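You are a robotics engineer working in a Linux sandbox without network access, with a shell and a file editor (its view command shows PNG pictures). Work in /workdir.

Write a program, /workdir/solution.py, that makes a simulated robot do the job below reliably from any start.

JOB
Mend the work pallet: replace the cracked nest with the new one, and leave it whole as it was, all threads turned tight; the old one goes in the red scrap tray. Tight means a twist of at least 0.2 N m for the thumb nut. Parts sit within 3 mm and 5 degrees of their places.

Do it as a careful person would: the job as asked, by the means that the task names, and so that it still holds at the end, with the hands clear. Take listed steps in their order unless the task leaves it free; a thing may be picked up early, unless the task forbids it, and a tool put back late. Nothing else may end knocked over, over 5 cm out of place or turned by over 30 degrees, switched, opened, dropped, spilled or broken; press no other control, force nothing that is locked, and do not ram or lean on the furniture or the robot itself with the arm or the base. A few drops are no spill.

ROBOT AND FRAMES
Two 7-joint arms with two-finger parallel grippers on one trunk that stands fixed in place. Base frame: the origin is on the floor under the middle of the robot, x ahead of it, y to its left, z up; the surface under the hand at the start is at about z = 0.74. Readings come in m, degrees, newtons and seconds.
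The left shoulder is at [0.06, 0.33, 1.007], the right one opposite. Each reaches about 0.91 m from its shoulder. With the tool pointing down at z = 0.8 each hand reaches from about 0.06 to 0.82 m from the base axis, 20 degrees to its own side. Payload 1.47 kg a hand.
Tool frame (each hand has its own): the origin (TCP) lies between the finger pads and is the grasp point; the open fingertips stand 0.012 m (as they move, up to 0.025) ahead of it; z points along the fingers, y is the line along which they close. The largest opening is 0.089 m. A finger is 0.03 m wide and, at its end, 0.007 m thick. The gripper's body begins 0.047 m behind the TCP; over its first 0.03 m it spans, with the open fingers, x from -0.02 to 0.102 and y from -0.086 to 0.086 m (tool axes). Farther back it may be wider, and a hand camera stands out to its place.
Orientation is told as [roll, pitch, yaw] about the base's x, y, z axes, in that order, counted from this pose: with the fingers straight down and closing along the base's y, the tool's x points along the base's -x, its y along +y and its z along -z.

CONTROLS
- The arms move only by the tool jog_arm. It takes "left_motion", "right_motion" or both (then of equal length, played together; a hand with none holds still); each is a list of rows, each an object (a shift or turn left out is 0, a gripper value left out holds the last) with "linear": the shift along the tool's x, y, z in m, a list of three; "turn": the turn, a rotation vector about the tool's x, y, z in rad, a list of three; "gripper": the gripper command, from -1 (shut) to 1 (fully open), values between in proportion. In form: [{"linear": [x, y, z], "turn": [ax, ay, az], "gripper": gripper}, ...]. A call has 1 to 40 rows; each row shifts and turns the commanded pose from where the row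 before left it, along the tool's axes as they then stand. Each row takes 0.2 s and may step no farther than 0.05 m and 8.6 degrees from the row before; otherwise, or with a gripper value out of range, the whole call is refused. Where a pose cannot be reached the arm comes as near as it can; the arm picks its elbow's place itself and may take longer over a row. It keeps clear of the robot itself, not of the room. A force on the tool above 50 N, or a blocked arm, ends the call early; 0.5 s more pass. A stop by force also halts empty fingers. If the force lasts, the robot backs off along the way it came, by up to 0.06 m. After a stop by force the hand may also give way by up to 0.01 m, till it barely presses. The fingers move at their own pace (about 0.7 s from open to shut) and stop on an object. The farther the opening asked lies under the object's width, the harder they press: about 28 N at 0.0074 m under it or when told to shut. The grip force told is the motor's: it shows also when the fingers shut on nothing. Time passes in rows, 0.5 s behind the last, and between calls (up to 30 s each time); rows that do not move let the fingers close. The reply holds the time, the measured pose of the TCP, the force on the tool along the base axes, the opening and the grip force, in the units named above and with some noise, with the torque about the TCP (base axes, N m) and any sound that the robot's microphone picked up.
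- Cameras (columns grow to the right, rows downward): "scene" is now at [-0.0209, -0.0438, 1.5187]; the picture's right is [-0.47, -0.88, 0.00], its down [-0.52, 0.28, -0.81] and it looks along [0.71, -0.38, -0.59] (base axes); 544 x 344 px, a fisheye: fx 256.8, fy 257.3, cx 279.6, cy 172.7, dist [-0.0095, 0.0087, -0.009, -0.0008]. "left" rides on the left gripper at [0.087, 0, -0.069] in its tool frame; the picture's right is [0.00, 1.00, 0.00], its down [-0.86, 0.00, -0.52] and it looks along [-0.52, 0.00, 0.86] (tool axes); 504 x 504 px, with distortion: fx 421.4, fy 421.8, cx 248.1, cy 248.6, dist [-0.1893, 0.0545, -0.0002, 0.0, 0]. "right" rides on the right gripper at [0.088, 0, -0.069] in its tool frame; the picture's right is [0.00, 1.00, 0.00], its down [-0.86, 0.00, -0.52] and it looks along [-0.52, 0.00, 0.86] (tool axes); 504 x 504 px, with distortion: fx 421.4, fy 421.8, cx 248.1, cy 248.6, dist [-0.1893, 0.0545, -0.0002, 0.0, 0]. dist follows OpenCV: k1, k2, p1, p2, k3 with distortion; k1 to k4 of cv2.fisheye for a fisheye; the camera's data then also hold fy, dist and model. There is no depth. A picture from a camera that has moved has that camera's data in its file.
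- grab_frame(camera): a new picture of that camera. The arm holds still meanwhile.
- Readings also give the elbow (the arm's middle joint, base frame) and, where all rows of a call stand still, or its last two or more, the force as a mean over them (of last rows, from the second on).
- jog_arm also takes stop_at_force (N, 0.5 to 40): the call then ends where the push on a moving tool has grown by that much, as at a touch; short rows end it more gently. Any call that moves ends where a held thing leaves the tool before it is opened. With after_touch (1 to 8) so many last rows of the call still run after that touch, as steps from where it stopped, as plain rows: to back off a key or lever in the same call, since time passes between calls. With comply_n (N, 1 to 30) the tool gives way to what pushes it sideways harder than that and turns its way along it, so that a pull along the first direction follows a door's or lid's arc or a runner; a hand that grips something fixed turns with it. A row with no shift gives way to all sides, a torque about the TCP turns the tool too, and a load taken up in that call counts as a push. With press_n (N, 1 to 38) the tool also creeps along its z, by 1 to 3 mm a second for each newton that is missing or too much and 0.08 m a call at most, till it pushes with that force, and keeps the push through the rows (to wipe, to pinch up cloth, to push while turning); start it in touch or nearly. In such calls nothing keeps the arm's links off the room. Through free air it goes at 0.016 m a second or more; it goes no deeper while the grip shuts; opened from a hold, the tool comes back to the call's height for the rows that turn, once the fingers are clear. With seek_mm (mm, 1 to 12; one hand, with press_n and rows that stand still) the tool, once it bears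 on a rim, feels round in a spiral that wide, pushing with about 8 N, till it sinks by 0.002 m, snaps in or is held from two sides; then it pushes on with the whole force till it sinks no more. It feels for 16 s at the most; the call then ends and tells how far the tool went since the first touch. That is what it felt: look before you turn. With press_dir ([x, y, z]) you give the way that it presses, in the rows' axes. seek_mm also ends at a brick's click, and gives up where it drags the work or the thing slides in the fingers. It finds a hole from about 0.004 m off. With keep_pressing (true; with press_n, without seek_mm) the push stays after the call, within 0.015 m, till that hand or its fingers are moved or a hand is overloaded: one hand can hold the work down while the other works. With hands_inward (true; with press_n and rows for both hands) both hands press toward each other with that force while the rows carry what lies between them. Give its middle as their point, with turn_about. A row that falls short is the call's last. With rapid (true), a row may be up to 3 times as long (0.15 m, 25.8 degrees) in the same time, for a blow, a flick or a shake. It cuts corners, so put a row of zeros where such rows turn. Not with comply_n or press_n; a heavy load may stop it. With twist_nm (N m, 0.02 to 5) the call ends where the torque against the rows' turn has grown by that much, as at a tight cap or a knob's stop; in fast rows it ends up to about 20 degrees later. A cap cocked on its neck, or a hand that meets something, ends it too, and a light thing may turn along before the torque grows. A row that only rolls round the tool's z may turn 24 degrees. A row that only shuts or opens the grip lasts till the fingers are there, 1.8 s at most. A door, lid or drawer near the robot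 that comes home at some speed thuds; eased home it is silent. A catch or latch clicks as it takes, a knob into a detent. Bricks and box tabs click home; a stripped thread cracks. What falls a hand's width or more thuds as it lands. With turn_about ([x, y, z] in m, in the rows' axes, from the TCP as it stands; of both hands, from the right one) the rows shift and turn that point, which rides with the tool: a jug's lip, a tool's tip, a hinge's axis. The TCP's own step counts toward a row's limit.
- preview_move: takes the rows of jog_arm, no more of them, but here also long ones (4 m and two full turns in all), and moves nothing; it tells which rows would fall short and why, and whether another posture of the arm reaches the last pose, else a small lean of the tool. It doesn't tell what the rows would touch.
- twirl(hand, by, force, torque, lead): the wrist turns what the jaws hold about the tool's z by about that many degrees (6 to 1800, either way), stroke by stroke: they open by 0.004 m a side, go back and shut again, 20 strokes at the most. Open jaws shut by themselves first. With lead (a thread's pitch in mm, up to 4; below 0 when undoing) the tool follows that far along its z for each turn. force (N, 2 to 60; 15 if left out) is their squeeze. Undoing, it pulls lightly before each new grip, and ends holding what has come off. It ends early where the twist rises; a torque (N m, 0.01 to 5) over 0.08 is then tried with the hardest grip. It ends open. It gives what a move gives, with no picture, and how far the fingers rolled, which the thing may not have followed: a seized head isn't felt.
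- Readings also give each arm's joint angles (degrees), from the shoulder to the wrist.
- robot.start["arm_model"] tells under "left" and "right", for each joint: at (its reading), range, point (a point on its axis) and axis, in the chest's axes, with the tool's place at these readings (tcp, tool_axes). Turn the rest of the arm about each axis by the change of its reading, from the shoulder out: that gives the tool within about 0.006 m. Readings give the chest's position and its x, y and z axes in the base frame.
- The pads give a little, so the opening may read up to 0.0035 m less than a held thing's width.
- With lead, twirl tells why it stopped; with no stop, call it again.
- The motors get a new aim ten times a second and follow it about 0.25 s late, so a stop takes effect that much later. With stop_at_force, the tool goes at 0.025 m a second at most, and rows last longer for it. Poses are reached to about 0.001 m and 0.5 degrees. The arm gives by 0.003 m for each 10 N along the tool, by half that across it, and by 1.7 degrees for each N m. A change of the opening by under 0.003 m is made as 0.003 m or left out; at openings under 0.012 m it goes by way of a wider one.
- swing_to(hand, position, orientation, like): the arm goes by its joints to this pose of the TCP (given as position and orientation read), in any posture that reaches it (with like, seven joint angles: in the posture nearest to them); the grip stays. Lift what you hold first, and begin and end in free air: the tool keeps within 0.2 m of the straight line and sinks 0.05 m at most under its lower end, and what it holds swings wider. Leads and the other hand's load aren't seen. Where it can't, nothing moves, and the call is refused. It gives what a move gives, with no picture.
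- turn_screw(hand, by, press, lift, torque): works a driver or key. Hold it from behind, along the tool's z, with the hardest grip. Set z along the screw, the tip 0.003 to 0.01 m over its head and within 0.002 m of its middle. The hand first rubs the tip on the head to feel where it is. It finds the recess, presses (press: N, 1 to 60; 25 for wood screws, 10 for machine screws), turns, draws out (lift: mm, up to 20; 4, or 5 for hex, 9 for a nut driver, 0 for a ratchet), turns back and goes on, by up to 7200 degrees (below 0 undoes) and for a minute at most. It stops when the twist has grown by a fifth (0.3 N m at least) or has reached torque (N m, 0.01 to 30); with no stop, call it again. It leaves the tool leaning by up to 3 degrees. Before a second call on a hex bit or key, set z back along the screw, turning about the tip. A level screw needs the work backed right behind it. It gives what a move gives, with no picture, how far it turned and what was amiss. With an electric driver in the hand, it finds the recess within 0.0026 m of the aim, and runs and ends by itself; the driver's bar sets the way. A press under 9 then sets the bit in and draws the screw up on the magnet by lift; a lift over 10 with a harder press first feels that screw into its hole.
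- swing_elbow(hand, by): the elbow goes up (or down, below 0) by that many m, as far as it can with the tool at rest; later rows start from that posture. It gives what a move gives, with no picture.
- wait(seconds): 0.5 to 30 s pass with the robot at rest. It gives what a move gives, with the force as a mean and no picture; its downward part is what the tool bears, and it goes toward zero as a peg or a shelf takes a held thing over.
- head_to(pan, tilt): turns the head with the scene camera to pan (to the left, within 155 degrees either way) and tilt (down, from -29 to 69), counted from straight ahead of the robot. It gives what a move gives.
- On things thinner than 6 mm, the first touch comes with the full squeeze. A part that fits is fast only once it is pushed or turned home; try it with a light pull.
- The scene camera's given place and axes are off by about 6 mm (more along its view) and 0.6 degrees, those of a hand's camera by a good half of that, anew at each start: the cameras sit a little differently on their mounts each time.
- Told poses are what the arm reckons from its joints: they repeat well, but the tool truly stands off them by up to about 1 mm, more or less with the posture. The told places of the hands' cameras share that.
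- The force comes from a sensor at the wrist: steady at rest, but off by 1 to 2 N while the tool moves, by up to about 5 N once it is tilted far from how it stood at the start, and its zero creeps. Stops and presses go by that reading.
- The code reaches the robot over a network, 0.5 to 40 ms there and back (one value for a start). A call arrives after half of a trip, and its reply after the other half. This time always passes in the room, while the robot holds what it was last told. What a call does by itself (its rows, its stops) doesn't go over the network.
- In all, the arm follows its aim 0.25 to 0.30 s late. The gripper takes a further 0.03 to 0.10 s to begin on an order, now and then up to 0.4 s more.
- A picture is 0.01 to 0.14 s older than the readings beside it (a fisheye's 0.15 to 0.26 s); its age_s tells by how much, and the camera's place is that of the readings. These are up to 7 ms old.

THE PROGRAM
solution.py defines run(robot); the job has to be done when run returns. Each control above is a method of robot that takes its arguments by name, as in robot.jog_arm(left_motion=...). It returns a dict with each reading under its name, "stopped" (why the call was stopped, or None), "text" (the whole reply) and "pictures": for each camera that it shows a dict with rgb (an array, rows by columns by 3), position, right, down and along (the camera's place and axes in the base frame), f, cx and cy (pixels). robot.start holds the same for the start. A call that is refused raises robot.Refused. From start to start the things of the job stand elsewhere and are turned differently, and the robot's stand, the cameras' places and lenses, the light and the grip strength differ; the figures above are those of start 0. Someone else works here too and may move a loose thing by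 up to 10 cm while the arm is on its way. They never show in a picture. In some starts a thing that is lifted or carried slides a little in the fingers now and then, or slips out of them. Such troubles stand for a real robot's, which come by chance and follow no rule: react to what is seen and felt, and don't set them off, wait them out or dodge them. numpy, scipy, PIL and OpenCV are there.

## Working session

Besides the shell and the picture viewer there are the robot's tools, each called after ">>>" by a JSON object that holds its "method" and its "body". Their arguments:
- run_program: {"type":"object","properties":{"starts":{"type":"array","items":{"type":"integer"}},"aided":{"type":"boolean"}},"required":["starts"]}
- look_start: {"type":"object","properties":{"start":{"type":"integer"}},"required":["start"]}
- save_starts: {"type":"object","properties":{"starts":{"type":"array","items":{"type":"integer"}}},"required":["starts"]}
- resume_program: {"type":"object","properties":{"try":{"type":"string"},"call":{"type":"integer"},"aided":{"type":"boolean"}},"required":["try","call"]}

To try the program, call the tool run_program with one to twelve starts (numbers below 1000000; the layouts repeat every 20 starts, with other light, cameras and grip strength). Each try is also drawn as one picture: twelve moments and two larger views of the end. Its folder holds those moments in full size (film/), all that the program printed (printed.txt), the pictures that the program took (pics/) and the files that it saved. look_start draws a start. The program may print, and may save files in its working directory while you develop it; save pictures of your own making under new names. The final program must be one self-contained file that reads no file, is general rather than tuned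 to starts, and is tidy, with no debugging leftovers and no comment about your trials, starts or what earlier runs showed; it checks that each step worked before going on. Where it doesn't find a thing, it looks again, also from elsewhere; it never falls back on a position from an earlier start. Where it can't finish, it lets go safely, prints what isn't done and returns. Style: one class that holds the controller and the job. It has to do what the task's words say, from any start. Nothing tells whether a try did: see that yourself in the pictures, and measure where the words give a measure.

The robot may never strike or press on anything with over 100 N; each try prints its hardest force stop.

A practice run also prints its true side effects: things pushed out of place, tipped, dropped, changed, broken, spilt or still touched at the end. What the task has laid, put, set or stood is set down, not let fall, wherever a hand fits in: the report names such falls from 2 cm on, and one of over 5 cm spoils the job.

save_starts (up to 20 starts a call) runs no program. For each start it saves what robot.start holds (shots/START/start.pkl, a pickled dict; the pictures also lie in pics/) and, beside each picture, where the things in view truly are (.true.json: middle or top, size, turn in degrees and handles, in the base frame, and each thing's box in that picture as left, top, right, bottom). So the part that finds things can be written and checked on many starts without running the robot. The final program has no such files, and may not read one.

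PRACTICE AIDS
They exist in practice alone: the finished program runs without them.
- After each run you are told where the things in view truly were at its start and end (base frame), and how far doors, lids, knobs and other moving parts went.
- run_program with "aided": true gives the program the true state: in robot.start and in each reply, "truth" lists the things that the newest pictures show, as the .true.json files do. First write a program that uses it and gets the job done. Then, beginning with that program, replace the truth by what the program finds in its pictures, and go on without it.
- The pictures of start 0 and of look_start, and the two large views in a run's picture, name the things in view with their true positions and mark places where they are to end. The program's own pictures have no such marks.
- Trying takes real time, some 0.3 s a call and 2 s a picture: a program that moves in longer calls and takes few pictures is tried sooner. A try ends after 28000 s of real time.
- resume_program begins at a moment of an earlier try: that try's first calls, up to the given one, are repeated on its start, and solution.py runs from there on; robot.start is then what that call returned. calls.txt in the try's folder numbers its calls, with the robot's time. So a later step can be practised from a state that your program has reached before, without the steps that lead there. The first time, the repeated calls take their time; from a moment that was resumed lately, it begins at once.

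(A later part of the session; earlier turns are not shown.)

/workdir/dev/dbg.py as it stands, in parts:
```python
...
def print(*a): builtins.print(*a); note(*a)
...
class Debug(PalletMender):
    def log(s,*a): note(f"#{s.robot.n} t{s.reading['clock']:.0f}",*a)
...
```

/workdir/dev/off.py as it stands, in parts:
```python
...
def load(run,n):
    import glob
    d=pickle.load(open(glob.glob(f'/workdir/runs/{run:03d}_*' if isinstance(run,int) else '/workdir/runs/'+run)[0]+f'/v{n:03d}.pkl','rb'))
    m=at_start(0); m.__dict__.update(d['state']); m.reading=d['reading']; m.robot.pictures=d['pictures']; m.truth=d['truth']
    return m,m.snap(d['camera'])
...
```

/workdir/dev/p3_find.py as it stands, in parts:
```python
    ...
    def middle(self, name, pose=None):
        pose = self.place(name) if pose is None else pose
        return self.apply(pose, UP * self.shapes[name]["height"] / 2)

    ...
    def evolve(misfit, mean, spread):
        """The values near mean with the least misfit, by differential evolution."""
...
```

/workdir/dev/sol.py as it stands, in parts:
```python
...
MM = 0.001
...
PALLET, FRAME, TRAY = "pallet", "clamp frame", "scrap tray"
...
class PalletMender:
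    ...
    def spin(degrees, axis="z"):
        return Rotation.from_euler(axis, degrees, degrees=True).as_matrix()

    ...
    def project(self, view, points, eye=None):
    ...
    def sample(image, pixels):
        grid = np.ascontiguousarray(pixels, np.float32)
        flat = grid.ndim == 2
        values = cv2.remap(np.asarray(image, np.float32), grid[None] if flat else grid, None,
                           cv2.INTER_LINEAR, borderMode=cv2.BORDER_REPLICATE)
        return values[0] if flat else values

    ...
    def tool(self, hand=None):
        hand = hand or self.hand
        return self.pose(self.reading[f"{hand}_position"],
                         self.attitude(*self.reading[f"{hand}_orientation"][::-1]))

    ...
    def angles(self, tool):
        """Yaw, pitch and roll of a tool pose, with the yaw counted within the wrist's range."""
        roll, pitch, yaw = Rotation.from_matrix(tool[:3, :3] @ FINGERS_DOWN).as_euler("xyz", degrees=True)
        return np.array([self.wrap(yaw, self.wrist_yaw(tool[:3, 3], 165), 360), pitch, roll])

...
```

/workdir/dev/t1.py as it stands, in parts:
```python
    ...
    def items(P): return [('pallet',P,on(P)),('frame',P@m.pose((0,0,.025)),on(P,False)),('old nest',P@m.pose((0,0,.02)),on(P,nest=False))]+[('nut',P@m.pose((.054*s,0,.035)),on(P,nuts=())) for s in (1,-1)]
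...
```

View /tmp/a.png

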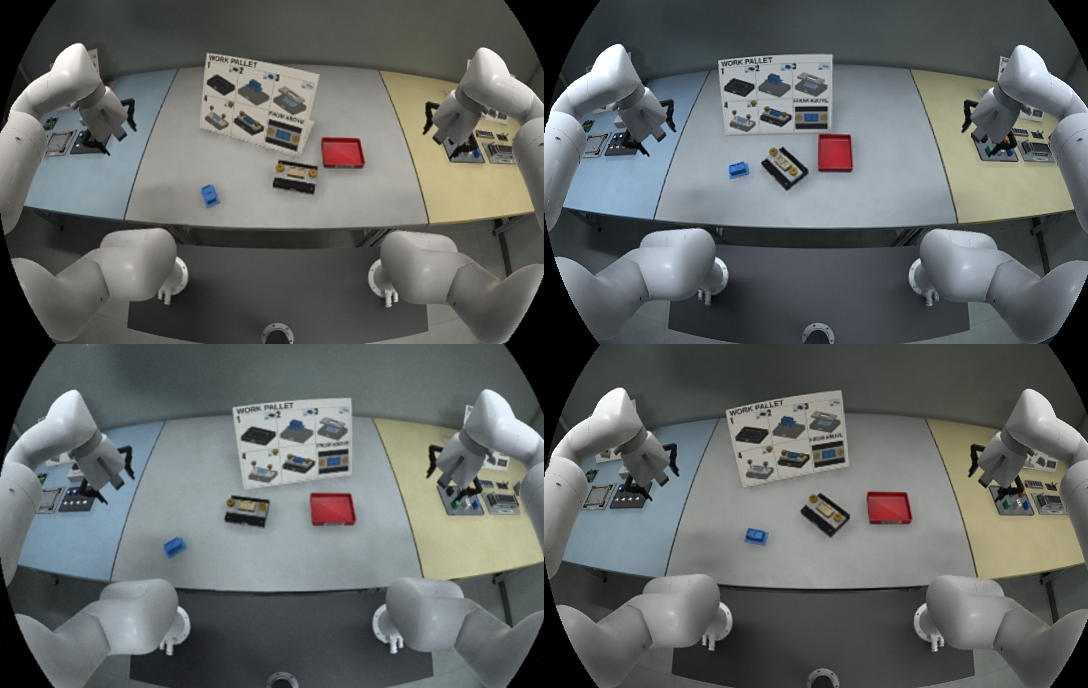

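```bash
cd /workdir/dev; cat > f2.py <<'E'
from off import *
import glob
L=pickle.load(open('layouts.pkl','rb'))
LEAFLET=(0.21,0.297,27)
def find_leaflet(self,view):
    half,high,lean=LEAFLET
    u,v=np.meshgrid(np.linspace(-1,1,15),np.linspace(-1,1,11))
    rim=(np.maximum(abs(u),abs(v))==1).ravel()
    level=np.log(view['light']+0.05)
    print_=np.minimum(np.abs(level-cv2.GaussianBlur(level,(0,0),2)),0.08)
    def pixels(genes,margin):
        sheet=np.c_[0*u.ravel(),u.ravel()*(half+margin),high/2+v.ravel()*(high/2+margin)]@self.spin(lean,'y').T
        return self.project(view,sheet@self.spin(-genes[:,2:])+np.c_[genes[:,:2],0*genes[:,2]+self.table][:,None])
    def misfit(genes,reach):
        within,beyond=(self.sample(level,pixels(genes,side*reach*MM)[:,rim]) for side in (-1,1))
        return -np.clip(within-beyond,-0.05,0.1).mean(1)-3*self.sample(cv2.blur(print_,(9,9)),pixels(genes,-0.02)).mean(1)
    best=self.evolve(misfit,np.r_[self.middle(PALLET)[:2]+(0.2,0),0],np.array([0.08,0.15,15]))
    return best,misfit(best[None],6)[0]
for d in sorted(glob.glob('/workdir/runs/0[12]*')):
    fs=sorted(glob.glob(d+'/v*.pkl'))
    if not fs or not glob.glob(d+'/step1.pkl'): continue
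    m,v=load(d.split('/')[-1],int(fs[0][-7:-4]))
    if v['camera']!='scene': continue
    m.loose=pickle.load(open(d+'/step1.pkl','rb'))['loose']
    k=int(d.split('start')[1])%20; T=L[k].get('pallet leaflet'); t=time.time()
    b,c=find_leaflet(m,v)
    if T is None: print(k,b.round(3),round(c,3)); continue
    a=np.radians(T['yaw']+90); R=m.spin(T['yaw']+90)[:2,:2]
    print(k,((b[:2]-T['centre'][:2])@R*1000).round(),round(b[2]-T['yaw']-90,1),round(c,3),round(time.time()-t,2),end=' | ')
E
python3 f2.py
```

```text
13 [-86.   3.] -1.7 -0.231 0.16 | 0 [-76.   3.] 0.0 -0.243 0.14 | 1 [-90.   4.] 1.5 -0.233 0.13 | 2 [-82. -16.] -2.0 -0.223 0.13 | 3 [-69.  19.] -0.1 -0.246 0.14 | 1 [-90.   4.] 1.6 -0.233 0.14 | 10 [-92. -15.] 1.2 -0.258 0.14 | 11 [-76.  -1.] -0.1 -0.245 0.14 | 12 [-105.    9.] 0.7 -0.258 0.14 | 14 [-99.  -2.] 1.9 -0.226 0.13 | 19 [-86.  -8.] 0.4 -0.225 0.13 | 4 [-73. -15.] -0.3 -0.236 0.14 | 5 [-80.   4.] 1.0 -0.238 0.14 | 6 [-105.    1.] 0.4 -0.255 0.14 | 7 [-89.  10.] 1.7 -0.239 0.14 | 8 [-106.   11.] -0.1 -0.251 0.13 | 9 [-96.  -7.] 1.9 -0.24 0.14 | 12 [-103.    7.] 1.5 -0.259 0.13 | 15 [-103.    4.] 0.9 -0.256 0.13 | 16 [-93.  -4.] 0.4 -0.242 0.13 | 17 [-73.   5.] 0.4 -0.228 0.13 | 18 [-81.   1.] 1.1 -0.257 0.13 | 19 [-85. -13.] 1.0 -0.229 0.13 | 6 [-84.   8.] 1.7 -0.239 0.13 | 7 [-91.  10.] 1.0 -0.242 0.13 | 0 [-91. -16.] 0.0 -0.244 0.13 | 1 [-83.   4.] -0.3 -0.233 0.13 | 2 [-89.  -3.] -0.7 -0.23 0.13 | 3 [-89.  -1.] 3.6 -0.245 0.14 | 4 [-76.  20.] -1.0 -0.256 0.13 | 5 [-89.   5.] 3.0 -0.241 0.13 | 7 [-102.  -11.] -1.2 -0.255 0.13 | 8 [-67.  -6.] -0.4 -0.239 0.13 | 15 [-78. -11.] 1.9 -0.235 0.13 | 16 [-76.  -6.] 2.5 -0.231 0.13 | 18 [-75. -21.] -1.2 -0.253 0.13 | 19 [-92.  -6.] 0.5 -0.258 0.13 | 
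```

```bash
cd /workdir; grep -h -B3 "did not get to" runs/020_start*/log.txt | cut -c1-330 | awk '!s[substr($0,8,60)]++' | head -60
```

```text
#627 t908 spot pallet True [0.9] [476.5, -24.4, 740.4][0.0, 0.0, 76.7] [([0.477, -0.024], 0.74, -103.0, 0)]
#627 t908 home first thumb nut True [0.97] [-0.3, -0.1, -0.4][0.0, 0.0, 0.0] [([0.437, 0.072], 0.74, -68.0, 0), ([0.464, -0.077], 0.781, -6.0, 0)]
  #629 jog_arm None {'left hand out of reach, approached as far as the arm can': 'row 1 (row 1: joint 6 at its end (1 is at the shoulder); short by 0.005 m and 4.0 degrees)'}
Mishap: the left hand did not get to [ 0.464 -0.077  0.844].
--
  #237 MOVED pallet leaflet [24.  2. -4.] 9 []
  #239 MOVED pallet leaflet [13.  2. -2.] 9 []
Mishap: the left hand did not get to [0.781 0.194 0.909].
#246 t409 spot pallet True [0.99] [408.0, -57.4, 739.4][0.0, 0.0, 80.0] [([0.407, -0.056], 0.74, -100.0, 0)]
#258 t428 spot pallet True [0.99] [408.0, -57.1, 739.4][0.0, 0.0, 80.0] [([0.407, -0.056], 0.74, -100.0, 0)]
#270 t450 spot pallet True [0.98] [408.0, -57.1, 739.4][0.0, 0.0, 80.0] [([0.407, -0.056], 0.74, -100.0, 0)]
#282 t469 spot pallet True [0.99] [407.9, -57.2, 739.4][0.0, 0.0, 80.0] [([0.407, -0.056], 0.74, -100.0, 0)]
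#294 t489 spot pallet True [0.99] [408.1, -57.1, 739.4][0.0, 0.0, 80.0] [([0.407, -0.056], 0.74, -100.0, 0)]
#205 t390   touch [0.1 0.3 9.3]
#205 t390   set_down True [165. -22.   0.] [7.5, 65.1, 58.6, 88.1, 140.6, -73.3, -122.0]
Mishap: the left hand did not get to [0.289 0.061 0.909].
  #533 MOVED pallet leaflet [ 25. -10.   6.] 9 []
#534 t839 SEARCH 'first thumb nut' [530, 532, 534] [0.6779, -0.053, 0.7653] before [] cpu 0.2
  #549 jog_arm None {'right hand out of reach, approached as far as the arm can': 'row 3 (row 3: the arm would meet the other arm; short by 0.004 m and 6.0 degrees)'}
Mishap: the right hand did not get to [0.317 0.309 0.91 ].
#556 t873 spot pallet True [0.3, 0.23, 0.29, 0.27, 0.27, 0.29, 0.83] [346.6, 105.7, 740.3][0.0, 0.0, 83.0] [([0.347, 0.107], 0.74, -98.0, 0)]
#562 t881 SEARCH 'first thumb nut' [558, 560, 562] [0.6779, -0.053, 0.7653] before [] cpu 0.2
Mishap: the right hand did not get to [ 0.73 -0.    0.91].
Mishap: the first thumb nut was dropped.
Mishap: the left hand did not get to [0.308 0.318 0.837].
#391 t613   touch [-0.5 -0.1  8.4]
#391 t613   set_down True [221.  46.   0.] [96.1, -7.7, -52.8, 170.4, -84.9, 52.3, 161.5]
Mishap: the left hand did not get to [0.294 0.275 0.909].
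#420 t659   touch [-0.1  0.   5.9]
#420 t659   set_down True [220.  58.  -0.] [62.9, 5.9, -12.4, 166.9, -83.9, 57.2, 170.9]
```

```bash
cd /workdir; grep -H "out of reach" runs/0[12]*/log.txt | sed -e "s/runs.//; s/.log.txt//; s/jog_arm None//; s/hand out of reach, approached as far as the arm can//; s/(1 is at the shoulder)//g" | cut -c1-230 | awk '!s[substr($0,22,60)]++' | head -40; python3 - <<'E'
import pickle
s=pickle.load(open('/workdir/shots/0/start.pkl','rb'))
for k,v in s['arm_model']['left'].items(): print(k,v)
E
```

```text
016_start19:  #146  {'right ': 'row 8 (row 8: joint 7 at its end ; short by 0.011 m and 8.0 degrees)'}
016_start19:  #147  {'right ': 'row 1 (row 1: joint 7 at its end ; short by 0.008 m and 8.0 degrees)'}
016_start19:  #148  {'right ': 'row 2 (row 2: joint 7 at its end ; short by 0.008 m and 8.0 degrees)'}
016_start5:  #177  {'left ': 'row 5 (row 5: joint 1 at its end ; short by 0.006 m and 0.0 degrees)'}
016_start7:  #125  {'right ': "row 5 (row 5: the arm would meet the robot's body; short by 0.006 m and 5.0 degrees)"}
017_start15:  #162  {'right ': 'row 7 (row 7: joint 7 at its end ; short by 0.0 m and 8.0 degrees)'}
017_start15:  #165  {'right ': 'row 2 (row 2: joint 7 at its end ; short by 0.018 m and 0.0 degrees)'}
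017_start19:  #150  {'right ': 'row 8 (row 8: joint 7 at its end ; short by 0.003 m and 2.0 degrees)'}
017_start19:  #151  {'right ': 'row 1 (row 1: joint 7 at its end ; short by 0.01 m and 4.0 degrees)'}
020_start20:  #612  {'left ': 'row 1 (row 1: joint 6 at its end ; short by 0.004 m and 1.0 degrees)'}
020_start20:  #629  {'left ': 'row 1 (row 1: joint 6 at its end ; short by 0.005 m and 4.0 degrees)'}
020_start20:  #631  {'left ': 'row 2 (row 2: joint 6 at its end ; short by 0.025 m and 0.0 degrees)'}
020_start21:  #239  {'left ': 'row 4 (row 4: the arm is stretched; short by 0.006 m and 7.0 degrees)'}
020_start21:  #251  {'left ': 'row 4 (row 4: the arm is stretched; short by 0.005 m and 4.0 degrees)'}
020_start21:  #275  {'left ': 'row 4 (row 4: the arm is stretched; short by 0.007 m and 7.0 degrees)'}
020_start24:  #208  {'left ': 'row 15 (row 15: joint 6, 7 at its end ; short by 0.003 m and 7.0 degrees)'}
020_start24:  #210  {'left ': 'row 1 (row 1: joint 6, 7 at its end ; short by 0.023 m and 0.0 degrees)'}
020_start28:  #549  {'right ': 'row 3 (row 3: the arm would meet the other arm; short by 0.004 m and 6.0 degrees)'}
020_start28:  #583  {'right ': 'row 1 (row 1: the arm is stretched; short by 0.005 m and 4.0 degrees)'}
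020_start36:  #229  {'left ': "row 13 (row 13: the arm would meet the robot's body; short by 0.002 m and 6.0 degrees)"}
020_start36:  #231  {'left ': "row 1 (row 1: the arm would meet the robot's body; short by 0.024 m and 0.0 degrees)"}
020_start38:  #394  {'left ': 'row 4 (row 4: joint 4 at its end ; short by 0.003 m and 7.0 degrees)'}
at [60.52, -20.67, -21.2, 116.46, -7.53, 82.86, -138.67]
range [[-175.0, 175.0], [-116.0, 118.0], [-175.0, 175.0], [-3.0, 181.0], [-175.0, 175.0], [-95.0, 178.0], [-175.0, 175.0]]
point [[0.06, 0.33, 0.0], [0.06, 0.33, 0.0], [0.0091, 0.42, 0.2741], [0.0482, 0.3895, 0.2914], [0.3165, 0.1656, 0.3258], [0.3165, 0.1656, 0.3258], [0.3737, 0.1153, 0.229]]
axis [[0.0, 0.0, -1.0], [0.8705, 0.4922, 0.0], [0.1737, -0.3072, -0.9357], [0.645, 0.7534, -0.1276], [-0.7436, 0.6573, 0.1223], [0.6625, 0.749, 0.0025], [-0.0032, -0.0005, 1.0]]
slides [False, False, False, False, False, False, False]
tcp [0.3742, 0.1154, 0.0792]
tool_axes [[-1.0, 0.0028, -0.0032], [0.0028, 1.0, 0.0005], [0.0032, 0.0005, -1.0]]
```

```bash
cd /workdir; sed -n '/^#10[0-9]/,/^#15[0-9]/p' runs/020_start35/log.txt | cut -c1-250 | head -30; ls runs/020_start35 | tr '\n' ' ' | cut -c1-600
```

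```text
#107 t192 SEARCH 'first thumb nut' [103, 105, 107] [0.2835, 0.1313, 0.7649] before [0.19, 0.09, 0.16, 0.04, 0.44, 0.43] cpu 0.2
#107 t192 SETTLED first thumb nut False  [0.96, 0.96, 0.95, 0.53, 0.49, 0.55] [288.0, 135.0, 752.0] lean 65 [([0.469, 0.034], 0.775, -132.0, 0), ([0.288, 0.135], 0.729, 107.0, 65)]
#107 t192   grasp [ 41. -20.   0.] 0.028 crowd 10 strain -10 [-12.7, 0.0, 31.7][180.0, 45.1, 180.0]
#110 t196 spot first thumb nut True [0.87] [296.8, 141.7, 747.4][0.0, -65.1, 40.9] [([0.469, 0.034], 0.775, -132.0, 0), ([0.288, 0.135], 0.729, 107.0, 65)]
#110 t196   grasp [ 41. -20.   0.] 0.028 crowd 10 strain -16 [-12.7, 0.0, 31.7][180.0, 45.1, 180.0]
#115 t201 took first thumb nut [0.94, 0.94] [-13.8, -1.1, 32.5][-179.6, 45.1, -179.9] bias [0.0, -0.0, 0.2][0.0, 0.0, 0.0] w 0.0272 27.2
#117 t205 held first thumb nut [1.0] [-27.7, -1.5, 47.8][-179.6, 38.7, -179.9] [([0.469, 0.034], 0.775, -132.0, 0), ([0.345, 0.08], 0.739, 148.0, 10)]
  #118 jog_arm stopped in row 3 (left hand): the held thing left the tool; the commanded pose is now the measured one {}
Mishap: the first thumb nut slipped out of the fingers.
#126 t219 spot pallet True [0.91] [432.9, -6.8, 739.9][0.0, 0.0, 48.5] [([0.433, -0.006], 0.74, -132.0, 0)]
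#132 t226 SEARCH 'first thumb nut' [128, 130, 132] [0.346, 0.0808, 0.7649] before [] cpu 0.2
#138 t234 SEARCH 'first thumb nut' [134, 136, 138] [0.4063, 0.0728, 0.7526] before [0.85, 0.5, 0.57, 0.89, 0.86, 0.53] cpu 0.2
#138 t234 SETTLED first thumb nut False  [0.92, 0.91, 0.92, 0.93, 0.92, 0.45] [406.0, 73.0, 753.0] lean 64 [([0.469, 0.034], 0.775, -132.0, 0), ([0.406, 0.073], 0.732, -57.0, 64)]
#138 t234   grasp [272. -10.   0.] 0.028 crowd 55 strain 21 [-23.6, 0.0, 29.5][180.0, 54.3, 180.0]
#141 t241 spot first thumb nut True [0.85] [406.5, 62.3, 747.6][0.0, -64.3, -87.8] [([0.469, 0.034], 0.775, -132.0, 0), ([0.406, 0.073], 0.732, -57.0, 64)]
#141 t241   grasp [272. -10.   0.] 0.028 crowd 49 strain 4 [-23.6, 0.0, 29.5][180.0, 54.3, 180.0]
#146 t246 took first thumb nut [0.77, 0.74] [-22.4, -1.1, 28.8][179.9, 54.3, 179.7] bias [0.4, 0.3, 1.5][0.0, 0.0, 0.0] w 0.0272 27.8
#148 t250 held first thumb nut [0.06, 0.07, 0.06, 0.07, 0.07, 0.06, 0.01, 0.01, 0.01] [-22.4, -1.1, 28.8][179.9, 54.3, 179.7] [([0.469, 0.034], 0.775, -132.0, 0), ([0.347, 0.079], 0.75, -116.0, 1)]
Mishap: the first thumb nut is not seen clearly in the fingers.
#150 t252 held first thumb nut [0.07, 0.07, 0.06, 0.07, 0.07, 0.06, 0.01, 0.0, 0.03] [-22.4, -1.1, 28.8][179.9, 54.3, 179.7] [([0.469, 0.034], 0.775, -132.0, 0), ([0.348, 0.079], 0.75, -117.0, 1)]
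calls.txt film film.png log.txt pics printed.txt solution.py step0.pkl step1.pkl step10.pkl step11.pkl step2.pkl step3.pkl step4.pkl step5.pkl step6.pkl step7.pkl step8.pkl step9.pkl v007.pkl v011.pkl v013.pkl v015.pkl v017.pkl v019.pkl v026.pkl v076.pkl v083.pkl v093.pkl v095.pkl v097.pkl v099.pkl v101.pkl v103.pkl v105.pkl v107.pkl v110.pkl v114.pkl v117.pkl v126.pkl v128.pkl v130.pkl v132.pkl v134.pkl v136.pkl v138.pkl v141.pkl v145.pkl v148.pkl v150.pkl v159.pkl v161.pkl v163.pkl v165.pkl v168.pkl v218.pkl v225.pkl v228.pkl v234.pkl v237.pkl v241.pkl v251.pkl v253.pkl v255.pkl v257.pkl v26
```

```bash
cd /workdir/dev; cat > /tmp/v.py <<'E'
import sys; sys.path.insert(0,'/workdir/dev')
from off import *
ims=[]
for n in map(int,sys.argv[2:]):
    m,v=load(sys.argv[1],n); ims.append(v['rgb'][100:,50:450,::-1]); h=m.hand; print(n,m.tool()[:3,3].round(3),m.angles(m.tool()).round(),m.width,m.reading[h+'_finger_force'],m.reading[h+'_joint angles'],m.reading[h+'_contact_force'])
while len(ims)%3: ims.append(ims[0]*0)
cv2.imwrite('/tmp/a.png',np.vstack([np.hstack(ims[i:i+3]) for i in range(0,len(ims),3)]))
E
cp /tmp/v.py vv.py; python3 vv.py 020_start35 110 114 117 141 145 148
```

```text
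110 [0.272 0.12  0.837] [ 41. -20.   0.] 0.0388 0.1 [31.9, -20.0, 25.0, 160.5, -17.4, 41.4, -70.1] [-0.1, 0.3, 0.5]
114 [0.28  0.127 0.773] [ 41. -20.  -0.] 0.0272 28.1 [22.5, -5.3, 28.7, 161.2, -37.6, 29.3, -54.1] [0.0, 0.2, 0.8]
117 [0.341 0.093 0.787] [108.  45.  -1.] 0.0265 27.9 [31.5, -0.8, 0.1, 159.7, 120.2, 31.1, -154.8] [-1.9, 1.4, 5.4]
141 [0.406 0.095 0.835] [272. -10.   0.] 0.0391 0.1 [29.0, 0.0, 2.7, 143.1, 15.7, 32.1, 110.9] [-0.1, 0.0, -0.1]
145 [0.405 0.09  0.772] [272. -10.   0.] 0.0272 27.6 [29.2, 10.4, 4.3, 143.8, 20.8, 21.2, 106.4] [-0.4, 0.1, 0.3]
148 [0.34  0.071 0.786] [229.  55.   0.] 0.0272 28.0 [63.3, 23.4, 4.3, 129.6, -52.6, 70.4, 155.1] [0.1, 0.7, 1.0]
```

View /tmp/a.png

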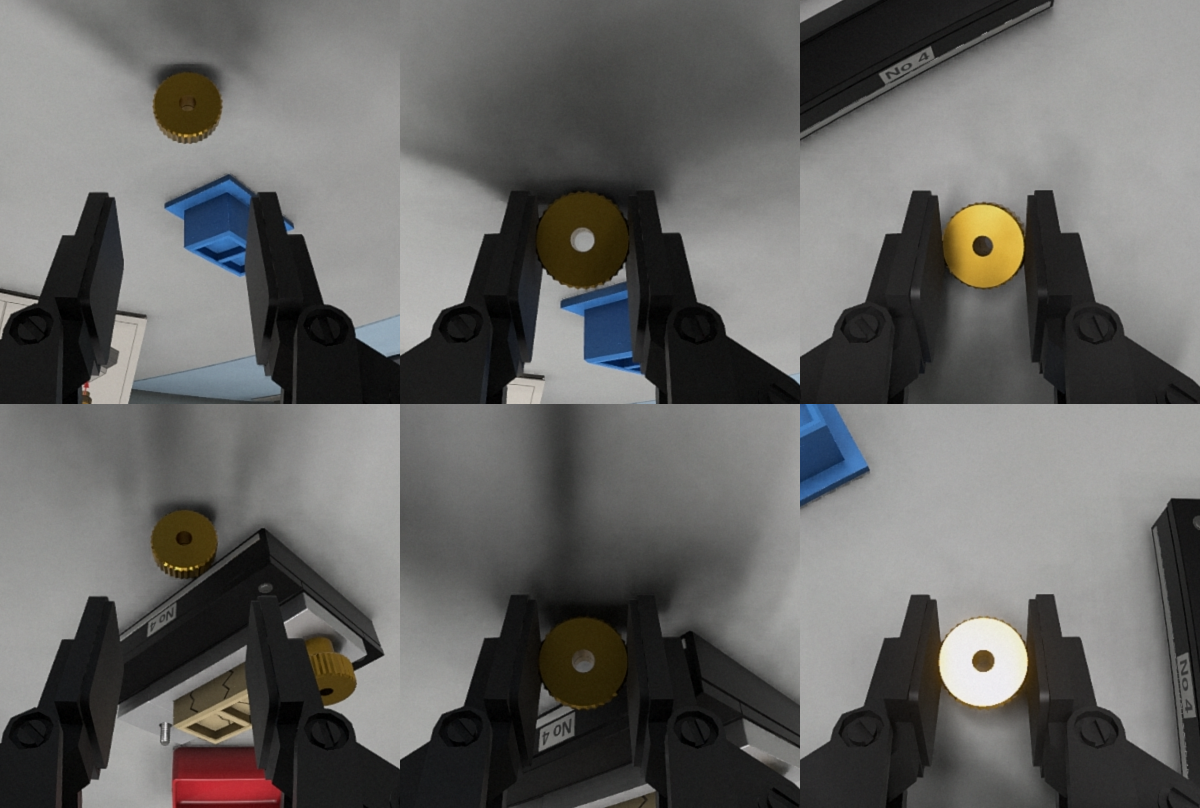

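```bash
cd /workdir/dev; python3 - <<'E'
from off import *
for n in (117,148):
    m,v=load('020_start35',n); print(v['rgb'][345,205:300:10].tolist())
E
cd ..; grep -h "spun" runs/020_start*/log.txt | cut -c1-70 | head -24; grep -h -B3 "spun False \[-2" runs/020_start*/log.txt | cut -c1-200 | head -12; grep -h "jog_arm" runs/020_start24/log.txt | grep -v "out of reach" | cut -c1-300 | head -5
```

```text
[[155, 121, 41], [209, 166, 57], [49, 38, 22], [55, 46, 35], [219, 179, 69], [219, 179, 66], [223, 184, 72], [36, 22, 0], [32, 29, 30], [32, 30, 30]]
[[237, 235, 235], [237, 236, 236], [236, 236, 235], [231, 221, 212], [236, 235, 232], [237, 235, 228], [238, 236, 220], [200, 190, 148], [54, 46, 35], [52, 49, 43]]
#75 t163   spun False [-1.1, -0.7, 0.1, 0.1, 0.2, 0.1, -0.5, 0.5, 0.6,
#172 t346   spun False [-0.7, 0.0, -0.6, 0.2, -0.1, 0.5, 0.3, 0.1, 0.7
#675 t1014   spun False [-1.5, -0.4, -1.2, -0.1, -0.8, -0.7, -0.8, -0.
#763 t1181   spun False [-0.3, -0.2, 0.0, -0.6, -0.1, -0.7, -0.4, -0.6
#73 t153   spun False [-0.7, -0.4, -0.4, -0.3, 0.1, 0.1, 0.6, 0.4, 0.3
#73 t156   spun False [0.1, 0.2, 0.2, 0.1, 0.0, -0.1, 0.2, 0.4, 0.0, 0
#142 t298   spun False [-0.6, -0.5, 0.2, 0.4, 0.5, 0.1, 0.5, 0.1, 0.3,
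#75 t161   spun False [-1.6, -1.3, -0.1, -0.1, -0.1, 0.2, 0.0, 0.4, 0.
#144 t298   spun False [-1.3, 0.0, -0.4, -0.2, 0.5, -0.3, 0.4, 0.0, 0.
#686 t993   spun False [-1.9, -1.5, -0.7, -1.0, -0.3, 0.0, -0.4, -0.8,
#777 t1152   spun False [-2.9, -0.3, -0.1, -1.6, -0.5, -0.6, -0.8, -0.
#73 t151   spun False [0.0, -0.4, 0.1, 0.1, 0.4, 0.2, 0.4, 0.2, 0.0, 0
#142 t298   spun False [-0.1, -0.4, 0.0, -0.2, 0.2, 0.2, 0.2, 0.4, 0.9
#573 t933   spun False [-1.1, -0.3, -0.7, -0.4, -0.5, -0.4, -0.1, -0.5
#661 t1088   spun False [-0.5, -0.5, 0.2, -0.4, -0.3, -0.4, -0.4, -0.2
#73 t152   spun False [-1.1, -0.8, 0.1, 0.1, 0.7, 0.2, 0.1, 1.3, 0.4, 
#142 t290   spun False [-0.4, -0.3, 0.6, 0.3, 0.4, 0.5, 0.6, 0.2, 0.4,
#73 t157   spun False [-0.8, -0.6, 0.2, -0.1, 0.3, 0.0, -0.6, 0.8, 0.1
#140 t298   spun False [-0.2, 0.2, 0.0, -0.1, -0.2, 0.6, 0.1, 0.2, 0.6
#407 t685   spun False [-0.8, -0.4, -0.4, -0.6, -0.7, -0.8, 0.9, -0.2,
#584 t953   spun False [-1.3, -0.9, -1.1, -0.7, 0.8, 0.1, -0.4, 0.2, -
#73 t157   spun False [-0.4, -0.2, 0.1, 0.5, 0.5, -0.2, 0.1, -0.1, 0.3
#149 t320   spun False [-0.4, 0.1, -0.2, 0.6, 0.0, 0.7, 0.4, 0.1, 0.7,
#73 t151   spun False [-1.6, -0.7, -0.2, 0.3, -0.1, 0.6, 0.0, 0.6, 0.5
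  #756 MOVED number four pallet [ 0.  2. -1.] 10 []
  #757 MOVED number four pallet [ 1.  2. -1.] 6 ['twist_nm']
  #760 MOVED number four pallet [ 0. -2.  0.] 10 []
#777 t1152   spun False [-2.9, -0.3, -0.1, -1.6, -0.5, -0.6, -0.8, -0.5, -0.9, 0.8, -0.3, -1.2]
--
  #576 MOVED number four pallet [-3. -2.  0.] 6 ['twist_nm']
  #578 MOVED number four pallet [2. 4. 0.] 6 ['twist_nm']
  #598 MOVED number four pallet [ 1. -2. -2.] 6 ['twist_nm']
#600 t992   spun False [-2.9, -1.9, -1.0, -1.2, 0.9, -0.6, -0.6, -0.9, -0.5, -0.4, -0.9, 0.0, -0.8]
  #586 jog_arm stopped in row 3 (left hand): the torque grew by the amount asked; the commanded pose is now the measured one {}
  #674 jog_arm stopped in row 3 (left hand): the torque grew by the amount asked; the commanded pose is now the measured one {}
```

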